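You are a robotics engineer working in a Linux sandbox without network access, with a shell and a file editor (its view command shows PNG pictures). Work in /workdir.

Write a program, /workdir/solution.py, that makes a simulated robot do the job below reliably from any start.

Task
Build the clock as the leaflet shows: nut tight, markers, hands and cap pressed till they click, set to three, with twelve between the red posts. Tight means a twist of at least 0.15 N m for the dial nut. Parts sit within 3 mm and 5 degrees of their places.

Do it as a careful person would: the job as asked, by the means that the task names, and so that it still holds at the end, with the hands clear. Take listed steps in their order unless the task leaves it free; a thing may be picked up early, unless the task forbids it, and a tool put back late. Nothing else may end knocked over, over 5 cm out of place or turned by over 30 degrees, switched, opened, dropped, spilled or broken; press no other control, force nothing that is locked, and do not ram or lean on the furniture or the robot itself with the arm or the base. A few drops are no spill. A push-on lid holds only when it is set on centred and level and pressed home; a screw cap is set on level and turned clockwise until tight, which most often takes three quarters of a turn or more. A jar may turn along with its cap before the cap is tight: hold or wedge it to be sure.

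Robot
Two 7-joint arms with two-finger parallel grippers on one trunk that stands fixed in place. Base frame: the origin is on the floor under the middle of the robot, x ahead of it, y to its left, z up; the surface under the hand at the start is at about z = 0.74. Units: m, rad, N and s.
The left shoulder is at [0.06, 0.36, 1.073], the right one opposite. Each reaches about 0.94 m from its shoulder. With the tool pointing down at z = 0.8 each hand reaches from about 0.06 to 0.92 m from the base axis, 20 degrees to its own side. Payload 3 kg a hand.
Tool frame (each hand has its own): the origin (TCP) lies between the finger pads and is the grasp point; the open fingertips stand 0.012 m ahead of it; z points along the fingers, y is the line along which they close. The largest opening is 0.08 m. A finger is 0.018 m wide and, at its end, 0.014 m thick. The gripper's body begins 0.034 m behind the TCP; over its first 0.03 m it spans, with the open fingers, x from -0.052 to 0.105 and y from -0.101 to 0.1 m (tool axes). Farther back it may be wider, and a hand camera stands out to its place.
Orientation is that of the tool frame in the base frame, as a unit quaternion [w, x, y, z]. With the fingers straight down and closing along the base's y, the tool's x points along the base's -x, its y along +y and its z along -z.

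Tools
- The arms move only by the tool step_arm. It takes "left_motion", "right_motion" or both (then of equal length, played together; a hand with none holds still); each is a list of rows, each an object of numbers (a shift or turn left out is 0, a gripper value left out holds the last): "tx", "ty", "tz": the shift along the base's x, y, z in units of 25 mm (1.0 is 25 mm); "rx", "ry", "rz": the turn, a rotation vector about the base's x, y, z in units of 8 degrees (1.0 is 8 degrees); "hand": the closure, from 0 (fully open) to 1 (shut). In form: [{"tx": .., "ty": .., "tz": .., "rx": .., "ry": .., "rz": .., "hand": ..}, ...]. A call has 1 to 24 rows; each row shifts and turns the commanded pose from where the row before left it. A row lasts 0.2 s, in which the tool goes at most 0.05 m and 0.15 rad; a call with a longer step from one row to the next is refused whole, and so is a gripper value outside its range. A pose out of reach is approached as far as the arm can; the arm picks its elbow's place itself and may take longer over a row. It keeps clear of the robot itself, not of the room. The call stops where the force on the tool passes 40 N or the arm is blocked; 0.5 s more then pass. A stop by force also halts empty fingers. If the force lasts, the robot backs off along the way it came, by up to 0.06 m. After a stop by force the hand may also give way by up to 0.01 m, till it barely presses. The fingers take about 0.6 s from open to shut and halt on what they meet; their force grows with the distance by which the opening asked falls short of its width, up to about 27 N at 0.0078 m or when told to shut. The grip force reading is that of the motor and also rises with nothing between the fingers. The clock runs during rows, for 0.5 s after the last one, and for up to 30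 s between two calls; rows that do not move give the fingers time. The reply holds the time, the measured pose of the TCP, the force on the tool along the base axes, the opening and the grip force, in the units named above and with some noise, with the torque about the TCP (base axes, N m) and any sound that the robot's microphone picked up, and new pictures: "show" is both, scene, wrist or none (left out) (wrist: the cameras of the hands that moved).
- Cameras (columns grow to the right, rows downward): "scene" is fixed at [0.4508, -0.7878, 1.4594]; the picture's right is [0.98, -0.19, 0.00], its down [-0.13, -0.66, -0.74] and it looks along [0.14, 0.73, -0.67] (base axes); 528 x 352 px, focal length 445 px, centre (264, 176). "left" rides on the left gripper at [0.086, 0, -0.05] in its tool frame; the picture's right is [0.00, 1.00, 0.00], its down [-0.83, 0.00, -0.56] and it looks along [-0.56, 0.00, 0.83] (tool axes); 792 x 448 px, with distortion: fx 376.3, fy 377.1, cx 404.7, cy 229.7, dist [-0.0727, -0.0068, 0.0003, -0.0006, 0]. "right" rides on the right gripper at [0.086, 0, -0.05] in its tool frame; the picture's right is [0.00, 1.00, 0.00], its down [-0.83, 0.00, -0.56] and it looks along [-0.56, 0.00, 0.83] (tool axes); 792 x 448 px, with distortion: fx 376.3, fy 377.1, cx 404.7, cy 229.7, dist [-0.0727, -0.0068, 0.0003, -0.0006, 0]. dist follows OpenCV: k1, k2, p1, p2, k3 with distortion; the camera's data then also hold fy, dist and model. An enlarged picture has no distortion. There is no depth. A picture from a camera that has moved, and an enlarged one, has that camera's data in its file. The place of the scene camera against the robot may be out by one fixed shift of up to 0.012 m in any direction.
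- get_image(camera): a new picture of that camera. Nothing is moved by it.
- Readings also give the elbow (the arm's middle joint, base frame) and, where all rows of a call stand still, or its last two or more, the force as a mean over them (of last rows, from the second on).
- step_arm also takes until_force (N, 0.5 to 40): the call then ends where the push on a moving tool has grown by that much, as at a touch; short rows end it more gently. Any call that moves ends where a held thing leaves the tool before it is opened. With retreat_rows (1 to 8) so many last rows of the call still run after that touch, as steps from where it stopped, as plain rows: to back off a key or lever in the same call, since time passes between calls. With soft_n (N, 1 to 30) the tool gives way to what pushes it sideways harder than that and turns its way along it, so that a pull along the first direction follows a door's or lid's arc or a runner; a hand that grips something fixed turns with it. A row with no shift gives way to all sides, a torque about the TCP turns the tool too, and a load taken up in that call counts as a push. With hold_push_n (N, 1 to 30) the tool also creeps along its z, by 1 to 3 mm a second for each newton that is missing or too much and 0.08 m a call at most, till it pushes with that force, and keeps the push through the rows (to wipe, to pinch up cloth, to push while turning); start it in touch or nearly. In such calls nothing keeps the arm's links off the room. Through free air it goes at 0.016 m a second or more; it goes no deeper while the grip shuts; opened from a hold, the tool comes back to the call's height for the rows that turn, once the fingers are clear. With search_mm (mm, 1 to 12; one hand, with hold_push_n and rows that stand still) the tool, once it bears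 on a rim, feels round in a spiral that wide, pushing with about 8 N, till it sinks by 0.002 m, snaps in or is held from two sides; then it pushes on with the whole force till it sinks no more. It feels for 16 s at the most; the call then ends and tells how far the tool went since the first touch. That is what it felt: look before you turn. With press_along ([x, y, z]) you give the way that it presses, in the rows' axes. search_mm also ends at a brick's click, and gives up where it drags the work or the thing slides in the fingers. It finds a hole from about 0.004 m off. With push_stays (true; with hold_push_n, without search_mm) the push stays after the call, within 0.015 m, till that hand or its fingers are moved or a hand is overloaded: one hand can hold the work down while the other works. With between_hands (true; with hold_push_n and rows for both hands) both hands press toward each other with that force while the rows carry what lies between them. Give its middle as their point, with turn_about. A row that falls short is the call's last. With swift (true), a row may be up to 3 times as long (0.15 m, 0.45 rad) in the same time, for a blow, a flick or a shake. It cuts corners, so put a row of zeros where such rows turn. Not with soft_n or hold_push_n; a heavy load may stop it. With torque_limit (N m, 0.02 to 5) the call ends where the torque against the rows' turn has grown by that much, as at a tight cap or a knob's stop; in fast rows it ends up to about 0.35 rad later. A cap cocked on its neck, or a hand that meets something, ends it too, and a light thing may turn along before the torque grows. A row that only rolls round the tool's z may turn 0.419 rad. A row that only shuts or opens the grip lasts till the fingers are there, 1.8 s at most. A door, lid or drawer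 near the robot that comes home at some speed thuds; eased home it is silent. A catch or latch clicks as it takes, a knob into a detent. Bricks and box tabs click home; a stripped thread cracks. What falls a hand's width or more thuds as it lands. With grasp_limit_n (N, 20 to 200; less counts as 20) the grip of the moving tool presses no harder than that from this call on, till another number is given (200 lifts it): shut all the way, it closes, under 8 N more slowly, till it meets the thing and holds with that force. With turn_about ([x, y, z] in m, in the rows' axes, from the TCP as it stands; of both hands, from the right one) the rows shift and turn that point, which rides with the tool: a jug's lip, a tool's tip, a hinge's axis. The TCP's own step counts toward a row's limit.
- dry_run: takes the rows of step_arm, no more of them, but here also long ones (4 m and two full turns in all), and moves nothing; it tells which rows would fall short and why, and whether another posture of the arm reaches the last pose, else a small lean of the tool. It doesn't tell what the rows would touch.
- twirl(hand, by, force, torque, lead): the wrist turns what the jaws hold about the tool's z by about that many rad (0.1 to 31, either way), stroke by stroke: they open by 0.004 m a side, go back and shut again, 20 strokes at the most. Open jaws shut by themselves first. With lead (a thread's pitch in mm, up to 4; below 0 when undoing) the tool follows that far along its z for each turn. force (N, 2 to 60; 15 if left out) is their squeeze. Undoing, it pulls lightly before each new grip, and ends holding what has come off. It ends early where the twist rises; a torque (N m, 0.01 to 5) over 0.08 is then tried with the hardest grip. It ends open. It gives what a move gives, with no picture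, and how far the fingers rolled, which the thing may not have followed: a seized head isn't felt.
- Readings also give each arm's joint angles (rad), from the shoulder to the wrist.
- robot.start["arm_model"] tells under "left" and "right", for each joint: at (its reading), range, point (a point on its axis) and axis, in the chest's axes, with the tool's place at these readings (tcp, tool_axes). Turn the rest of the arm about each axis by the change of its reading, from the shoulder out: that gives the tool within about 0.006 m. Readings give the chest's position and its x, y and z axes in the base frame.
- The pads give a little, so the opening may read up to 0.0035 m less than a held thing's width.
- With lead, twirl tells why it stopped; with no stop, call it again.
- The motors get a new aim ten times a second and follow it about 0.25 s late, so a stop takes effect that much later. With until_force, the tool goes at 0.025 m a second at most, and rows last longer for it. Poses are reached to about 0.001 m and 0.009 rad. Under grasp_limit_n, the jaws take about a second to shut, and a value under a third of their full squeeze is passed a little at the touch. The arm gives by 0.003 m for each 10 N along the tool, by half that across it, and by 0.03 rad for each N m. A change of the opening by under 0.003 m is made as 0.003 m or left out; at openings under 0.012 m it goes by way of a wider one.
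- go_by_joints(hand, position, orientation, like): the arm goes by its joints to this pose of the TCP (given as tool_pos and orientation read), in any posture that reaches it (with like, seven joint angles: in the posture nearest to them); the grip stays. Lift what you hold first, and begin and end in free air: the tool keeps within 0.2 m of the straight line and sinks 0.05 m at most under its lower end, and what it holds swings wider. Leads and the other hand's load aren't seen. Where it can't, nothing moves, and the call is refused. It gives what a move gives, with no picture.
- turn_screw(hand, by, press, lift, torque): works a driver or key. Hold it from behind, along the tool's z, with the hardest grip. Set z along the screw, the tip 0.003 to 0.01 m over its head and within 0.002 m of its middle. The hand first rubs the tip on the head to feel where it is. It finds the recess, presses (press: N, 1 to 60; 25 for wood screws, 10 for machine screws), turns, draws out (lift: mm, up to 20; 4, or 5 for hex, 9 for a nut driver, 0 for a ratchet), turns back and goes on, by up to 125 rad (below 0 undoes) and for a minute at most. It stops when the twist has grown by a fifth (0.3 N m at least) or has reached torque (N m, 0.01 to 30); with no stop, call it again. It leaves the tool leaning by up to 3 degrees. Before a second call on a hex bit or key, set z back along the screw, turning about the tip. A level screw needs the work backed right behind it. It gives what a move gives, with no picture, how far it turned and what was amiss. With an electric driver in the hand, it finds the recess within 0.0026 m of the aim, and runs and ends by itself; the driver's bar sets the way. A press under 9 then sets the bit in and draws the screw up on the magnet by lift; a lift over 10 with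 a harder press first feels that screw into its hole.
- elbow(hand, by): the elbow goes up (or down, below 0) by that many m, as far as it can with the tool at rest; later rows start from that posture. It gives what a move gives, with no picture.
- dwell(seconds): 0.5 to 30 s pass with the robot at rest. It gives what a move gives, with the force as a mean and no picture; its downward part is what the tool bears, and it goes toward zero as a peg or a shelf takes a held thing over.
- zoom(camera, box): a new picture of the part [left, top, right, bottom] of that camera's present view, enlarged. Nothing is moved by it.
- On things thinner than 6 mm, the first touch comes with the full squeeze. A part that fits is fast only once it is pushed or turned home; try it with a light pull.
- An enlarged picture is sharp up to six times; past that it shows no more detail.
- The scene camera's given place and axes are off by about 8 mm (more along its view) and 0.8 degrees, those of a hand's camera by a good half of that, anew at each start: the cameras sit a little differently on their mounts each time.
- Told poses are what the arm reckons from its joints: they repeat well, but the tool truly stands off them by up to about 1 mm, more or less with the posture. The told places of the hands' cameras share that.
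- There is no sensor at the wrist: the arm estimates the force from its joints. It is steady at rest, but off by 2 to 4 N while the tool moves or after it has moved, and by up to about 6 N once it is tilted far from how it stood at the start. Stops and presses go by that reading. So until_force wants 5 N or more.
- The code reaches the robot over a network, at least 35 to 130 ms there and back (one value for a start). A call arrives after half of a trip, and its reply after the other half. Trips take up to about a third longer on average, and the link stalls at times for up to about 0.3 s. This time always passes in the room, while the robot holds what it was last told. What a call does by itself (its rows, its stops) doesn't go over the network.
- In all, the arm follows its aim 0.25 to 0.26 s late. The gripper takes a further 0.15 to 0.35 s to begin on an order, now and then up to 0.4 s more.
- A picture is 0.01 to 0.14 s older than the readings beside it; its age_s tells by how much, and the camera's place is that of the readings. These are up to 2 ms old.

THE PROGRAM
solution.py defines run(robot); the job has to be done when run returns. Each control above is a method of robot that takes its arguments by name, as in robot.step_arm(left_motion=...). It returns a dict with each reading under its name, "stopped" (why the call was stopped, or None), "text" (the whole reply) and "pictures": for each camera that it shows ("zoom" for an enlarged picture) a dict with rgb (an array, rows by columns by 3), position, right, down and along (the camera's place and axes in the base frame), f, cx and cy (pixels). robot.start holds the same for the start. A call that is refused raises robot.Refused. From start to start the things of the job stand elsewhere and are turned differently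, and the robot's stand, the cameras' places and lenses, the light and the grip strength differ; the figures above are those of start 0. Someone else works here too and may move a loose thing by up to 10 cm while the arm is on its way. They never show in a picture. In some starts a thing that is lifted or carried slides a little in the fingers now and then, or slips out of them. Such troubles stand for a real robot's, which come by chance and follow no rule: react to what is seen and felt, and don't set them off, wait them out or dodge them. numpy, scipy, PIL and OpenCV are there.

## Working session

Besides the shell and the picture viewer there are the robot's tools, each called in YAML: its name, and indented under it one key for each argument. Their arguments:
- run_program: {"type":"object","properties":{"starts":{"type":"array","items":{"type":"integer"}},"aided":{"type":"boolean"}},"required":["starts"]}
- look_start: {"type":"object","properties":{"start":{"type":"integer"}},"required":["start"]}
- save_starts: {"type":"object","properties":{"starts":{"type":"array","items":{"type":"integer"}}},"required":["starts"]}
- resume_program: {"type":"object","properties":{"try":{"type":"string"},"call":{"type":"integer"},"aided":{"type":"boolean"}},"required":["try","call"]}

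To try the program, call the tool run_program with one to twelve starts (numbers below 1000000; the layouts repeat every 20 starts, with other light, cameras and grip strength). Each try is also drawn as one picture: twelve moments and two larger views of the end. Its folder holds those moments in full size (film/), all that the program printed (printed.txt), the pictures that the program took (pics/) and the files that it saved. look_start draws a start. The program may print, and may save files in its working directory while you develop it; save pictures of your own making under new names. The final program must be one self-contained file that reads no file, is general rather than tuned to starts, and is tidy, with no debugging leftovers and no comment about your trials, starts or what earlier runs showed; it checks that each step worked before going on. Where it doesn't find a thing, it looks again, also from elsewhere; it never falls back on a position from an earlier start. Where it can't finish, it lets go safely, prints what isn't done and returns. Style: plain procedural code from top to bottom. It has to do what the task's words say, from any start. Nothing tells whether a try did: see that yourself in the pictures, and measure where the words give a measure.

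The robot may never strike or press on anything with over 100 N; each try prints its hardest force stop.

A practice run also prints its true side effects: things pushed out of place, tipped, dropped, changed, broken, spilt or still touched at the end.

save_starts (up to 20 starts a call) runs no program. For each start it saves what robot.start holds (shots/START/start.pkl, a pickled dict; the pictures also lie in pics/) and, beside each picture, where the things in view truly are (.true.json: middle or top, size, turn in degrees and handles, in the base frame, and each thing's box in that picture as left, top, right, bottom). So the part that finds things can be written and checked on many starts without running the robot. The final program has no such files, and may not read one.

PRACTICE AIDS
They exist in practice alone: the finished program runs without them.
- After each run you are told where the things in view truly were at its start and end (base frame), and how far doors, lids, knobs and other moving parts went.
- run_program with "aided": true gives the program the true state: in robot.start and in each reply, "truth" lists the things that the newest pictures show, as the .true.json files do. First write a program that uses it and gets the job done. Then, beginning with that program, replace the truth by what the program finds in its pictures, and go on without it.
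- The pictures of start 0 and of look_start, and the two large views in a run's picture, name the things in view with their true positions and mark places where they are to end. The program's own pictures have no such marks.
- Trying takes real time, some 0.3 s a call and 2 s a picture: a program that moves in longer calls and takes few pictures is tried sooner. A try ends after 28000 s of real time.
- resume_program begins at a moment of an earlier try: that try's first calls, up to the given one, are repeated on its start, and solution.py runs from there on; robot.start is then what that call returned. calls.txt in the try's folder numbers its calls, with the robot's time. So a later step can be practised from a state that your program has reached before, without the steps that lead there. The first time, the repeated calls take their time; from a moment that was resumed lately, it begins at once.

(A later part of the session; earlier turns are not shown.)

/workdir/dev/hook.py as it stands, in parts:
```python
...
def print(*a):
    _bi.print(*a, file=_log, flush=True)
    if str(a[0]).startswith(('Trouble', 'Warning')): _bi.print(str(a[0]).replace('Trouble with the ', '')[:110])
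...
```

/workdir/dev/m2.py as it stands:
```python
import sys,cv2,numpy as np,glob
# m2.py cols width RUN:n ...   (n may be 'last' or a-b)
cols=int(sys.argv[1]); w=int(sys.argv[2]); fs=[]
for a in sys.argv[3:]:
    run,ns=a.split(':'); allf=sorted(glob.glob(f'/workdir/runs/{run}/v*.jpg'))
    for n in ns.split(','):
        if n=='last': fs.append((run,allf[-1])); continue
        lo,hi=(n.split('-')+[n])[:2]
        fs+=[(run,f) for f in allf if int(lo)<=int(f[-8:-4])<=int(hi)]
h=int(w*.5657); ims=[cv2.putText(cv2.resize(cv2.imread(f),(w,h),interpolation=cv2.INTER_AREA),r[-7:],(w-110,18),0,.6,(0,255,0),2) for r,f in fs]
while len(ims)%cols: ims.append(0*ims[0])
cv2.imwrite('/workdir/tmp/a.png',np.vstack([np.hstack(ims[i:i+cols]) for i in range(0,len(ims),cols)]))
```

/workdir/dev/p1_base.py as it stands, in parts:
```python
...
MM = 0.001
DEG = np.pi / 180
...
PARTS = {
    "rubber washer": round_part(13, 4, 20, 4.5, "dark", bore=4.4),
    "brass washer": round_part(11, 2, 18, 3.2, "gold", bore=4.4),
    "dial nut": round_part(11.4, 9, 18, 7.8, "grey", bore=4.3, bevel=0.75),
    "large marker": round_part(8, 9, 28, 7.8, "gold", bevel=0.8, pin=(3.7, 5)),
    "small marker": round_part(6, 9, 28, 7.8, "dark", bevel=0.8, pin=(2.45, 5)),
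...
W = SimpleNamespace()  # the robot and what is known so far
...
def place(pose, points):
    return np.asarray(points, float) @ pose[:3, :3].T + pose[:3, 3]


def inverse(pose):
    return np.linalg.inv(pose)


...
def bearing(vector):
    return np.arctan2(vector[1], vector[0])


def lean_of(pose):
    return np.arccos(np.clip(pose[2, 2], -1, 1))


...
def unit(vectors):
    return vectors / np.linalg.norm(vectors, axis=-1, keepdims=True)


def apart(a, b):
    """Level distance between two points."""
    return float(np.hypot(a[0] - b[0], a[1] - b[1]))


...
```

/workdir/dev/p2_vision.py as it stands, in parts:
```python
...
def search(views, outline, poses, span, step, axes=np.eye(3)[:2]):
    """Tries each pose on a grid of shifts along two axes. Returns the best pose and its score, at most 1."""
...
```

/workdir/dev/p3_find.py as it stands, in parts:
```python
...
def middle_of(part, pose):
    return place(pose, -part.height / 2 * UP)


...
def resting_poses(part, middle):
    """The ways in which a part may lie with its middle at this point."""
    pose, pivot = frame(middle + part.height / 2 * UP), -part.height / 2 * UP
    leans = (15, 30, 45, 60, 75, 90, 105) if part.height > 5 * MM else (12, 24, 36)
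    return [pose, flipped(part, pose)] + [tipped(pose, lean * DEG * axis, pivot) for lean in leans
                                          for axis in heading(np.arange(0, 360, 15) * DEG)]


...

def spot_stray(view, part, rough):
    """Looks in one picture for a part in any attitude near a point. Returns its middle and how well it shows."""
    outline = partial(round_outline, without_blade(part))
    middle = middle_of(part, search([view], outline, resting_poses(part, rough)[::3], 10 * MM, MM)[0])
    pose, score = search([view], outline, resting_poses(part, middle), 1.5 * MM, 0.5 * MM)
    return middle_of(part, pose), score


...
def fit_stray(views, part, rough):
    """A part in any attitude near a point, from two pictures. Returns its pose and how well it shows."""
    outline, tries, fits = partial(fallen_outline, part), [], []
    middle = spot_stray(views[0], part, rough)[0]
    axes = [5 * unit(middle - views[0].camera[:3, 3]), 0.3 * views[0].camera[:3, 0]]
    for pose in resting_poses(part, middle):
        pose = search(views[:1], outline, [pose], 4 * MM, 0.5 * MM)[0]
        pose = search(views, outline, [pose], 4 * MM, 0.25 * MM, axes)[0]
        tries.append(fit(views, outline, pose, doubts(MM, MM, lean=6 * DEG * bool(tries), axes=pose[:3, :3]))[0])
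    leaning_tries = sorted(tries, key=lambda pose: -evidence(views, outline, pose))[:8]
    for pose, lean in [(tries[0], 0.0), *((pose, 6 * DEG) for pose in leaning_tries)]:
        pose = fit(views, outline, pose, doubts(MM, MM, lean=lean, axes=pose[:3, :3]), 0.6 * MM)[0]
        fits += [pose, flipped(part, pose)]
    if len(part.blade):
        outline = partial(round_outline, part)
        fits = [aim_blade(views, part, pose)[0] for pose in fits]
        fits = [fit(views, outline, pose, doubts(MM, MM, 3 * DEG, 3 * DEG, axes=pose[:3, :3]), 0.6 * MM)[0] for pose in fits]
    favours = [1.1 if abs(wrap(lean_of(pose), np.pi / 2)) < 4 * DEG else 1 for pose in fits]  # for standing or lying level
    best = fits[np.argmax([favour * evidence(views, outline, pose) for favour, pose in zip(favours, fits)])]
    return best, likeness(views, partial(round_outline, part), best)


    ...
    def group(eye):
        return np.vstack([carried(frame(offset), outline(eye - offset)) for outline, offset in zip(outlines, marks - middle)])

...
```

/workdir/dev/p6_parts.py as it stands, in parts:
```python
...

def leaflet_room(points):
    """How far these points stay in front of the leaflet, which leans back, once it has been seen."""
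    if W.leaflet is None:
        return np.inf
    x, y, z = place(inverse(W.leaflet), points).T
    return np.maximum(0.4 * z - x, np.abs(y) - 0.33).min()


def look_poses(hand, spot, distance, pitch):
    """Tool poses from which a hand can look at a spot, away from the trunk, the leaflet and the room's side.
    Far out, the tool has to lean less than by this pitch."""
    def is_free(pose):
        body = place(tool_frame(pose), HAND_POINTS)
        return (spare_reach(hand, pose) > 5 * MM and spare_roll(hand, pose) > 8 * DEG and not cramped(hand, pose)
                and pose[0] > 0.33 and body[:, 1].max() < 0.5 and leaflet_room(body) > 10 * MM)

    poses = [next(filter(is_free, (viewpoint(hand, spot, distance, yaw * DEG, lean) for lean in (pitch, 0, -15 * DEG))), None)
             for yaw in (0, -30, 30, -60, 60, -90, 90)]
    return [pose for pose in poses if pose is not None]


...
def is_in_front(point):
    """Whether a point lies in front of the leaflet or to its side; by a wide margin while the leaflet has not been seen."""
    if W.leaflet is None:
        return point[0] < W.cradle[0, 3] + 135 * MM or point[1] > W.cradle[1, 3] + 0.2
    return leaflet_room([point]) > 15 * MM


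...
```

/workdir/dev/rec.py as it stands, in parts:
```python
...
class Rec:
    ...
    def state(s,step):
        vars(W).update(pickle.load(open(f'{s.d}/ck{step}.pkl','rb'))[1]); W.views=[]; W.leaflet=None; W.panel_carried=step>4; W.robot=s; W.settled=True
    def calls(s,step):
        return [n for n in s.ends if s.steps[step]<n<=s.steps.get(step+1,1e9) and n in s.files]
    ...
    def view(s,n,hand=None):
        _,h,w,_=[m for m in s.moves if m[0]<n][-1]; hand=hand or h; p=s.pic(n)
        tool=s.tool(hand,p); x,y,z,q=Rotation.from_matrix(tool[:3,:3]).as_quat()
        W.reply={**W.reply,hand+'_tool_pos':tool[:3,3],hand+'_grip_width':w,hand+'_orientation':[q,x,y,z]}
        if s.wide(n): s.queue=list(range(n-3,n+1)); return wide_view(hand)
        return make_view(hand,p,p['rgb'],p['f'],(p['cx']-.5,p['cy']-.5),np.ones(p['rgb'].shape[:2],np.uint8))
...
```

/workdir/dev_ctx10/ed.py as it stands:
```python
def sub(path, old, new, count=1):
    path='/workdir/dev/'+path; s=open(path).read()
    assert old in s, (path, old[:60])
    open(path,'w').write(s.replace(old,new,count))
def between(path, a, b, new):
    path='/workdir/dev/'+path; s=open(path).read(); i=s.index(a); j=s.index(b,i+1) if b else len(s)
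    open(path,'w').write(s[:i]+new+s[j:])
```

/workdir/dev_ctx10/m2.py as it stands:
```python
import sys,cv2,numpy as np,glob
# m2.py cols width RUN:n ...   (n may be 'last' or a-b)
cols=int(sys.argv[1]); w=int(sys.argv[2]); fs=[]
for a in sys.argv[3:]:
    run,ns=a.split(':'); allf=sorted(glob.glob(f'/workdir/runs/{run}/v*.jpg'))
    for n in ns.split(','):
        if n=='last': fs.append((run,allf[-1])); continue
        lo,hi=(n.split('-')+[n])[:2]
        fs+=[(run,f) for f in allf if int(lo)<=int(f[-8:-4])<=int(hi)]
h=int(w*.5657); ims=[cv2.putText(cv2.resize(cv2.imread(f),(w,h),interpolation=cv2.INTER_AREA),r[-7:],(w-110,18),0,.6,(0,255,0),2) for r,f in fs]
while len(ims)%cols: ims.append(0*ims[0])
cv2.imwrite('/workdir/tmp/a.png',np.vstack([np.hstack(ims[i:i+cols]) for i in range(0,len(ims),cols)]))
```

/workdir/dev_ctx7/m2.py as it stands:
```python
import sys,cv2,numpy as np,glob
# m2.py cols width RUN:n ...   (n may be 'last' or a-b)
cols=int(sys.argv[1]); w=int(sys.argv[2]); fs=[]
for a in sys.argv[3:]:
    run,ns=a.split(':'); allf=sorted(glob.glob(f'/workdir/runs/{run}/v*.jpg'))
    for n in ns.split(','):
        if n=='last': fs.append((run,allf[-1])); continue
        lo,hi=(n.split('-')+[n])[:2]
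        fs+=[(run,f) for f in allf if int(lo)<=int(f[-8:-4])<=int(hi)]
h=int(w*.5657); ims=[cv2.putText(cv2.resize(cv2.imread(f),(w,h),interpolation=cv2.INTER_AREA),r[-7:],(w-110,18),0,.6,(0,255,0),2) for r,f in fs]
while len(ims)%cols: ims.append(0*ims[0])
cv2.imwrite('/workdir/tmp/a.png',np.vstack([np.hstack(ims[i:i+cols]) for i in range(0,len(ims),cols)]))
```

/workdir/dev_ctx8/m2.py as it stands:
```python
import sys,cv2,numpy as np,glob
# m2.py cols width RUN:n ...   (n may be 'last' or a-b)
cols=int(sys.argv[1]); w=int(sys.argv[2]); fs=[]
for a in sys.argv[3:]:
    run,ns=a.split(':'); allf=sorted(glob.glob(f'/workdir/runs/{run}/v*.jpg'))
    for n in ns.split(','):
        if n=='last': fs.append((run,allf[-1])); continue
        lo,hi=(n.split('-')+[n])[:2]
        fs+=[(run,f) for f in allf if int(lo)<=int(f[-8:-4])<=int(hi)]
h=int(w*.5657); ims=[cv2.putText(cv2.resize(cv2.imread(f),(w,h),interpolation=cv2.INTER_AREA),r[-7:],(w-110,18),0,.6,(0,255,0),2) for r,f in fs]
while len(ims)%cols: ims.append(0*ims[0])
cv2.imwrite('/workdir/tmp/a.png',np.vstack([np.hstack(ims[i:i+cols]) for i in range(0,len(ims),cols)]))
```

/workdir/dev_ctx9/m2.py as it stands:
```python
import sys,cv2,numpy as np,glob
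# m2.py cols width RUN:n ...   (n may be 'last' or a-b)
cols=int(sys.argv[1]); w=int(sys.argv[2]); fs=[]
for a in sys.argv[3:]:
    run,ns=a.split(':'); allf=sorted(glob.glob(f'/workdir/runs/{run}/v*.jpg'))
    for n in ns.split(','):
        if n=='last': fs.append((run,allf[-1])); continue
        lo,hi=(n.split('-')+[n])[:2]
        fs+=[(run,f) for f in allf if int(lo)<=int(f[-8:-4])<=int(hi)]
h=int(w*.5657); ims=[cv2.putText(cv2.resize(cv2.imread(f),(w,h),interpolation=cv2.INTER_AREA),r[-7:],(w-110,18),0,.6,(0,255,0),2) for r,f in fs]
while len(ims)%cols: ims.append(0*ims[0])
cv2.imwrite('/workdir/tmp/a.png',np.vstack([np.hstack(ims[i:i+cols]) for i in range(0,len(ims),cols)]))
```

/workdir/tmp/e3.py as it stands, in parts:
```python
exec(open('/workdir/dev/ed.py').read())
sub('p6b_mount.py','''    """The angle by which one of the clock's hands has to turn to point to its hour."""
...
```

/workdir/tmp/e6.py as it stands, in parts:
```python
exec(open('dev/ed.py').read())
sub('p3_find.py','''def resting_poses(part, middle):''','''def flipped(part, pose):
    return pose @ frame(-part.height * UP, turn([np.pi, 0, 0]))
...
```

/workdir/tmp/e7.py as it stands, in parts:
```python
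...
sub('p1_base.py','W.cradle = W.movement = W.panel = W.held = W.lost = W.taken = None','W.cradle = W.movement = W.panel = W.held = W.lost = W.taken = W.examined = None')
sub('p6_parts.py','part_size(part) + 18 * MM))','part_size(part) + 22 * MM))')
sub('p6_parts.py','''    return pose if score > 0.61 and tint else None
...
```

resume_program:
  try: "055_start128"
  call: 753

```text
start 128: the program ran to its end; ended at 1549 s after 313 calls; force stops 1, the hardest at 40 N; side effects: none; picture: runs/061_start128/film.png
truly, at the start (base frame, m): clock cradle middle [0.593, -0.129, 0.772], turned -72.0 degrees; clock movement middle [0.516, -0.388, 0.779], turned 1.0 degrees; rubber washer middle [0.66, 0.214, 0.758], turned -90.0 degrees; poured panel middle [0.695, -0.4, 0.792], turned -83.0 degrees; brass washer middle [0.66, 0.16, 0.757], turned -90.0 degrees; dial nut middle [0.648, 0.094, 0.753], turned 11.0 degrees; large marker middle [0.505, 0.214, 0.761], turned -90.0 degrees; small marker middle [0.549, 0.214, 0.761], turned -90.0 degrees; small marker middle [0.549, 0.168, 0.761], turned -90.0 degrees; large marker middle [0.505, 0.168, 0.761], turned -90.0 degrees; small marker middle [0.549, 0.122, 0.761], turned -90.0 degrees; small marker middle [0.549, 0.076, 0.761], turned -90.0 degrees; large marker middle [0.505, 0.122, 0.761], turned -90.0 degrees; small marker middle [0.593, 0.214, 0.761], turned -90.0 degrees; small marker middle [0.593, 0.168, 0.761], turned -90.0 degrees; large marker middle [0.505, 0.076, 0.761], turned -90.0 degrees
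truly, at the end (base frame, m): clock cradle middle [0.589, -0.13, 0.772], turned -73.0 degrees; clock movement middle [0.598, -0.128, 0.804], turned -73.0 degrees; poured panel middle [0.589, -0.13, 0.797], turned -73.0 degrees; brass washer middle [0.589, -0.13, 0.801], turned -115.0 degrees; dial nut middle [0.589, -0.131, 0.807], turned 17.0 degrees; large marker middle [0.611, -0.2, 0.802], turned -90.0 degrees; small marker middle [0.54, -0.183, 0.802], turned -89.0 degrees; large marker middle [0.568, -0.06, 0.802], turned -91.0 degrees; small marker middle [0.518, -0.114, 0.802], turned -90.0 degrees; small marker middle [0.573, -0.201, 0.802], turned -76.0 degrees; large marker middle [0.519, -0.151, 0.802], turned -90.0 degrees; small marker middle [0.643, -0.179, 0.802], turned -91.0 degrees; small marker middle [0.536, -0.08, 0.802], turned 116.0 degrees; large marker middle [0.659, -0.108, 0.802], turned -84.0 degrees; small marker middle [0.66, -0.146, 0.802], turned -91.0 degrees; small marker middle [0.639, -0.076, 0.802], turned -165.0 degrees
small marker 8: a move was stopped: stopped in row 1 (left hand): the force on the tool passed its limit at 40
```

```bash
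cd /workdir && grep -n "stray\|plan \|Trouble\|grip \[\|   part\|set down\|leant\|thud" runs/061_start128/log.txt | cut -c1-150 | head -30
```

```text
15:   stray small marker [787.83 -17.16 763.96] [795.46 -19.07 751.06] 88 168 0.29 True
29:   stray small marker [869.72 124.23 758.61] [876.65 104.77 746.69] 71 43 0.28 True
37:Trouble with the small marker 8: a move was stopped: stopped in row 1 (left hand): the force on the tool passed its limit at 40 N (the readings are
65:   stray small marker [788.18 -16.86 763.97] [788.41 -17.08 759.71] 78 12 0.28 True
73:   stray small marker [779.32 -23.59 764.03] [786.14 -19.07 759.85] 89 -1 0.37 True
86:   stray small marker [883.36 123.09 758.61] [893.19 100.59 745.63] 63 47 0.37 True
95:   stray small marker [ 530.86 -467.91  758.61] [ 525.66 -480.34  747.65] 16 81 0.46 True
104:   stray small marker [884.86 147.59 758.61] [869.7  144.32 766.91] 66 43 0.41 True
113:   stray small marker [476.46 -56.4  758.61] [468.59 -54.76 762.9 ] 90 -57 0.3 False
121:   stray small marker [782.62 -24.5  758.61] [796.74 -18.87 746.87] 92 -4 0.73 True
123:   plan left -4 -15 0.0 0.013
132:   grip [10.93  0.01  6.02] -4 False
141:   set down 77 [0.22 0.16 4.64]
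152:   stray small marker [ 500.01 -101.29  806.28] [ 497.74 -101.27  809.04] 0 31 0.91 True
155:   part small marker [ 497.09 -101.21  814.36] 0.92 True
157:   part small marker [ 496.94 -101.33  814.64] 0.83 True
161:   grip [ 0.39 -0.03  4.22] 0 False
```

```bash
cd /workdir && sed -n 28,37p runs/061_start128/log.txt | cut -c1-260; sed -n 122,131p runs/061_start128/log.txt | cut -c1-150; ls runs/061_start128/v*.jpg | head -14 | tr '\n' ' '; python3 dev/m2.py 2 700 061_start128:790-806
```

```text
  #835 t1192 step_arm 1  l [813.7 122.2 863.4] F[1. 0. 0.] w20.4 
   stray small marker [869.72 124.23 758.61] [876.65 104.77 746.69] 71 43 0.28 True
  #838 t1200 step_arm 1  l [812.8 121.4 880.1] F[ 3.  1. -0.] w20.4 
  #839 t1202 step_arm 5  l [870.  238.4 881. ] F[2. 0. 1.] w20.4 
  #840 t1203 step_arm 1  l [869.9 239.2 864.2] F[2. 1. 2.] w20.4 
  #843 t1205 step_arm 1  l [869.9 239.6 879.9] F[ 2.  0. -0.] w20.4 
  #844 t1206 step_arm 3  l [873.4 181.6 881.1] F[ 3. -0. -0.] w20.4 
  #845 t1210 go_by_joints 0 [ 0.3   1.12 -0.12  0.84 -0.09  1.    0.83] l [872.3 181.8 880.8] F[ 1.  1. -1.] w20.4 
  #846 t1211 step_arm 1  l [872.7 181.6 864.4] F[2. 2. 0.] w20.4  stopped in row 1 (left hand): the force on the tool passed its limit at 40 N (the readings are from after the stop); the commanded pose is now the measured one
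Trouble with the small marker 8: a move was stopped: stopped in row 1 (left hand): the force on the tool passed its limit at 40 N (the readings are from after the stop); the commanded pose is now the measured one
  #1006 t1446 step_arm 1{'hand': 0.7250000000000001}  l [ 500.   349.6 1199.9] F[1. 1. 0.] w22.2 
   plan left -4 -15 0.0 0.013
  #1007 t1447 step_arm 1  r [755.1 -24.5 880.3] F[-2.  2. -1.] w20.4 
  #1008 t1452 step_arm 15  r [ 361.4 -439.8 1050.5] F[-3.  1.  0.] w20.4 
  #1009 t1455 step_arm 14  l [767.5  -0.6 881.7] F[2. 2. 0.] w22.2 
  #1010 t1456 step_arm 2  l [801.3 -20.1 881. ] F[3. 0. 1.] w22.2 
  #1011 t1462 step_arm 24 {'until_force': 6.0} l [800.9 -19.3 784.4] F[2. 1. 1.] w22.2 
  #1012 t1462 step_arm 1 {'until_force': 6.0} l [800.9 -19.5 780.9] F[2. 0. 2.] w22.2 
  #1013 t1466 step_arm 13 {'until_force': 6.0} l [801.2 -19.3 755.4] F[ 0.  1. -0.] w22.2 
  #1014 t1467 step_arm 1{'hand': 1.0}  l [801.2 -19.3 755.4] F[ 1.  1. -0.] w10.7 
runs/061_start128/v0760.jpg runs/061_start128/v0766.jpg runs/061_start128/v0772.jpg runs/061_start128/v0778.jpg runs/061_start128/v0784.jpg runs/061_start128/v0789.jpg runs/061_start128/v0795.jpg runs/061_start128/v0802.jpg runs/061_start128/v0808.jpg runs/061_start128/v0814.jpg runs/061_start128/v0820.jpg runs/061_start128/v0826.jpg runs/061_start128/v0831.jpg runs/061_start128/v0837.jpg 
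```

View /workdir/tmp/a.png

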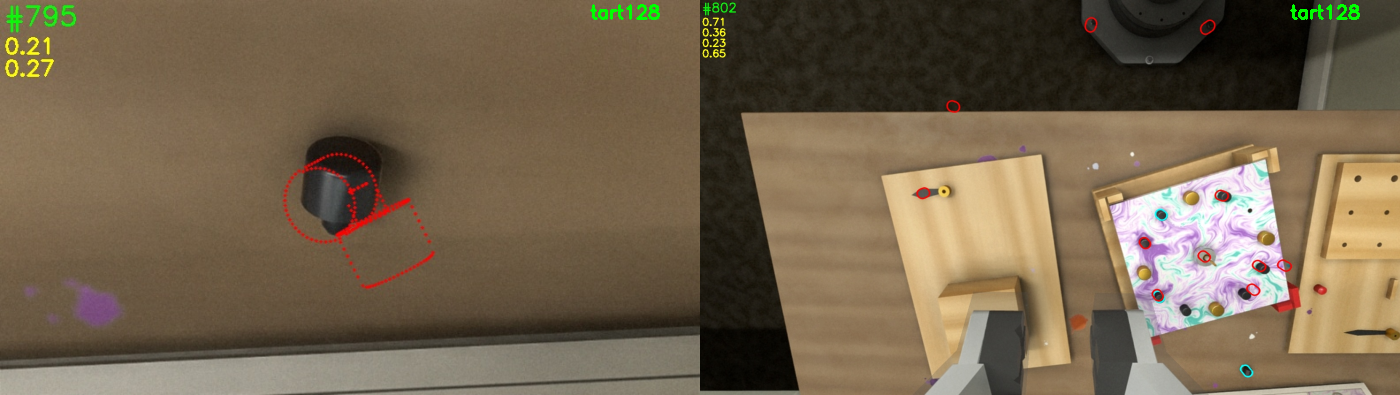

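```bash
cd /workdir && cat > /tmp/e.py <<'E'
exec(open('/workdir/dev/ed.py').read())
between('p6_parts.py','def leaflet_room','def look_poses','''def leaflet_room(points):
    """How far these points stay in front of the plane of the leaflet, which leans back, once it has been seen."""
    return np.inf if W.leaflet is None else (place(inverse(W.leaflet), points) @ [-1, 0, 0.4]).min()


''')
sub('p6_parts.py','in front of the leaflet or to its side; by a wide margin while the leaflet has not been seen.','in front of the leaflet or, while that has not been seen, well clear of where it may stand.')
sub('p3_find.py','def spot_stray(view, part, rough):','def spot_stray(view, part, rough, span=10 * MM):')
sub('p3_find.py','resting_poses(part, rough)[::3], 10 * MM, MM)','resting_poses(part, rough)[::3], span, MM)')
sub('p3_find.py','middle = spot_stray(views[0], part, rough)[0]','middle = spot_stray(views[0], part, rough, 16 * MM)[0]')
sub('p3_find.py','axes = [5 * unit(middle - views[0].camera[:3, 3]), 0.3 * views[0].camera[:3, 0]]','axes = [5 * unit(middle - views[0].camera[:3, 3]), 0.25 * views[0].camera[:3, 0]]')
sub('p3_find.py','pose = search(views, outline, [pose], 4 * MM, 0.25 * MM, axes)[0]','pose = search(views, outline, [pose], 6.5 * MM, 0.25 * MM, axes)[0]')
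E
python3 /tmp/e.py; cat > dev/t48.py <<'E'
exec(open('/workdir/dev/rec.py').read())
for run,src,step0 in [('061_start128','055_start128',18),('060_start128','055_start128',18),('056_start143',None,0),('056_start149',None,0),('040_start67',None,0),('051_start110',None,0)]:
    L=open(f'/workdir/runs/{run}/log.txt').read().split('\n')
    r=Rec(run); step=0; last=0; done=0
    if src:
        zc=[int(l.split()[0]) for l in open(r.d+'/calls.txt') if l.split()[-1]=='zoom' and int(l.split()[0])>753]
        fs=sorted(glob.glob(r.d+'/pics/*_zoom.json'),key=lambda f:int(os.path.basename(f).split('_')[0]))[-len(zc):]
        r.files=dict(zip(zc,fs))
    for l in L:
        m=re.match(r'== step (\d+)',l)
        if m: step=int(m.group(1))
        m=re.match(r'  #(\d+)',l)
        if m: last=int(m.group(1))
        m=re.match(r'   stray (.*?) \[([^\]]*)\] \[([^\]]*)\] (-?\d+) (-?\d+) ([\d.]+) (\w+)',l)
        if m and done<6:
            after=[n for n in r.ends if n>last][:1]; before=[n for n in r.ends if n<=last][-1:]
            rough=np.array(m.group(2).split(),float)*MM
            if not after or after[0] not in r.files or before[0] not in r.files or (src and apart(rough,(.79,-.02))>.03) or (not src and float(m.group(6))<.48): continue
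            done+=1
            r.state(step); part=PARTS[m.group(1)]; vs=[r.view(before[0]),r.view(after[0])]
            t=time.time(); p,s=fit_stray(vs,part,rough)
            print(run,after[0],m.group(1)[:7],m.group(3),*m.groups()[3:6],'|',f"{np.round(middle_of(part,p)*1000,1)} {lean_of(p)/DEG:.0f} {bearing(-p[:,2])/DEG:.0f} s{s:.2f} t{time.time()-t:.0f}",flush=True)
E
timeout 570 python3 dev/t48.py
```

```text
061_start128 795 small m 795.46 -19.07 751.06 88 168 0.29 | [797.  -17.2 746.7] 94 -3 s0.63 t4
061_start128 906 small m 788.41 -17.08 759.71 78 12 0.28 | [797.2 -18.6 744.6] 93 -3 s0.78 t5
061_start128 922 small m 786.14 -19.07 759.85 89 -1 0.37 | [797.1 -18.7 745.4] 96 -5 s0.77 t5
061_start128 1005 small m 796.74 -18.87 746.87 92 -4 0.73 | [797.4 -19.1 746.6] 90 -5 s0.74 t5
060_start128 883 small m 797.29 -19.29 746.63 90 -6 0.72 | [796.9 -19.1 746.3] 92 -4 s0.75 t5
060_start128 925 small m 796.94 -18.72 745.17 92 -6 0.75 | [796.9 -18.6 745.8] 92 -7 s0.75 t4
060_start128 934 small m 797.11 -15.44 747.34 94 -4 0.43 | [797.  -18.6 745.1] 92 -9 s0.74 t4
060_start128 1014 small m 796.97 -18.49 747.39 90 -5 0.67 | [795.5 -17.1 749.9] 93 -2 s0.56 t4
060_start128 1042 small m 795.78 -16.81 750.08 92 -1 0.54 | [796.9 -18.6 746.8] 92 -4 s0.69 t4
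060_start128 1062 small m 796.69 -18.52 747.47 91 -3 0.71 | [795.5 -17.2 749.7] 90 -0 s0.52 t4
056_start143 692 small m 579.23  53.56 745.64 90 -95 0.6 | [579.1  53.7 747.6] 89 -95 s0.59 t4
056_start143 727 small m 578.98  53.79 746.45 89 -95 0.63 | [579.5  53.8 745.7] 91 -97 s0.58 t4
056_start149 606 small m 552.48  74.44 762.51 0 -180 0.92 | [552.5  74.5 763.2] 0 -180 s0.92 t5
056_start149 637 small m 566.9  -78.71 808.58 1 -43 0.93 | [566.9 -78.6 809.3] 1 50 s0.93 t4
056_start149 748 small m 578.19  75.7  762.87 180 90 0.8 | [578.4  75.2 762.5] 179 147 s0.80 t4
056_start149 780 small m 565.7  -77.84 800.37 75 92 0.53 | [563.7 -78.1 806.1] 91 -172 s0.73 t4
056_start149 956 small m 565.38 -77.65 801.77 77 89 0.51 | [564.  -78.2 805.4] 91 -172 s0.72 t5
056_start149 1077 small m 565.82 -77.35 800.09 80 93 0.53 | [564.2 -78.2 804.9] 92 -173 s0.71 t5
040_start67 890 minute   660.67 -116.27  799.39 83 -174 0.66 | [ 660.5 -118.4  800.9] 83 -174 s0.66 t6
040_start67 957 minute  559.17 -52.04 804.39 2 -75 0.5 | [559.2 -52.1 804.3] 4 -88 s0.53 t7
040_start67 976 minute   653.39 -126.98  794.96 90 6 0.54 | [ 653.7 -126.7  793.9] 90 7 s0.54 t7
040_start67 987 minute  521.45 -28.9  744.46 88 96 0.54 | [511.9 -29.6 750.9] 92 -84 s0.56 t7
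040_start67 999 minute  495.45 -29.53 749.89 85 96 0.56 | [501.1 -31.2 736.6] 88 96 s0.53 t7
040_start67 1007 minute   569.78 -159.94  814.94 75 -150 0.53 | [ 578.3 -144.9  813.4] 76 -166 s0.48 t7
051_start110 189 rubber  522.87  49.71 759.06 41 -123 0.85 | [522.8  50.  759.4] 41 -123 s0.85 t2
051_start110 235 rubber  540.65 207.32 758.17 3 -51 0.87 | [540.8 207.2 758.3] 2 -51 s0.87 t2
```

```bash
cd /workdir; ls; ls dev; wc -l dev/p*.py; cat dev/build.sh dev/final.sh dev/r.sh; ls runs | tail -20
```

```text
__pycache__
dev
dev_ctx10
dev_ctx2
dev_ctx4
dev_ctx6
dev_ctx7
dev_ctx8
dev_ctx9
pics
runs
shots
solution.py
start0
tmp
ba.py
build.sh
collect.py
data.py
ed.py
final.sh
geo.py
hook.py
l.sh
lib0.py
lint.py
m.py
m2.py
mont.py
p1_base.py
p2_vision.py
p3_find.py
p4_handle.py
p5_movement.py
p6_parts.py
p6b_mount.py
p7_panel.py
p9_run.py
r.sh
rec.py
s.sh
st.sh
t1.py
t10.py
t11.py
t12.py
t13.py
t14.py
t15.py
t16.py
t17.py
t18.py
t19.py
t2.py
t20.py
t21.py
t22.py
t23.py
t24.py
t25.py
t26.py
t27.py
t28.py
t29.py
t3.py
t30.py
t31.py
t32.py
t33.py
t34.py
t35.py
t36.py
t37.py
t38.py
t39.py
t4.py
t40.py
t41.py
t42.py
t43.py
t44.py
t45.py
t46.py
t47.py
t48.py
t49.py
t5.py
t6.py
t7.py
t8.py
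t9.py
th.py
util.py
x_probe.txt
x_scatter.txt
   417 dev/p1_base.py
   351 dev/p2_vision.py
   280 dev/p3_find.py
   200 dev/p4_handle.py
   155 dev/p5_movement.py
   411 dev/p6_parts.py
   318 dev/p6b_mount.py
   213 dev/p7_panel.py
    96 dev/p9_run.py
  2441 total
#!/bin/bash
# usage: build.sh [LAST] [RESUME_DIR STEP]
cd /workdir
R=None; [ -n "$2" ] && R="('$2',$3)"
{ cat $(ls dev/p[0-9]*.py | LC_ALL=C sort); [ -f dev/x.py ] && cat dev/x.py; echo; echo "LAST=${1:-None}; RESUME=$R; VERBOSE=${V:-0}; KEEP=${K:-1}"; cat dev/hook.py; } > solution.py
python3 -m pyflakes solution.py 2>/dev/null | grep -v "redefinition\|imported but" ; python3 -m py_compile solution.py
[ -n "$2" ] && grep "== step $3 " runs/$2/log.txt
true
#!/bin/bash
# builds the clean final program into $1 (default solution.py)
cd /workdir
cat $(ls dev/p[0-9]*.py | LC_ALL=C sort) | grep -v '^ *print(f\?"   ' > ${1:-solution.py}
python3 dev/lint.py ${1:-solution.py}
#!/bin/bash
# r.sh NNN : one line per run of a batch
for d in /workdir/runs/$1_*; do f=$d/log.txt
echo "$(basename $d): last $(grep '^== step' $f | tail -1 | cut -d' ' -f3) snaps $(grep -o snap $f | wc -l) pops $(grep -c 'pop' $f) 40N $(grep -c 'at 40 N' $f) top $(grep -c 'top press' $f) blades $(grep '   blade' $f | awk '{printf "%s ", $2}') minfinal $(grep '   final' $f | awk '{print $3}' | sort -n | head -1) twist $(grep '   twist' $f | awk '{printf "%s/%s ", $2,$3}')"
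done
056_start140
056_start143
056_start145
056_start146
056_start148
056_start149
056_start154
056_start157
057_start149
058_start161
058_start162
058_start163
058_start166
058_start167
058_start168
058_start172
058_start174
059_start128
060_start128
061_start128
```

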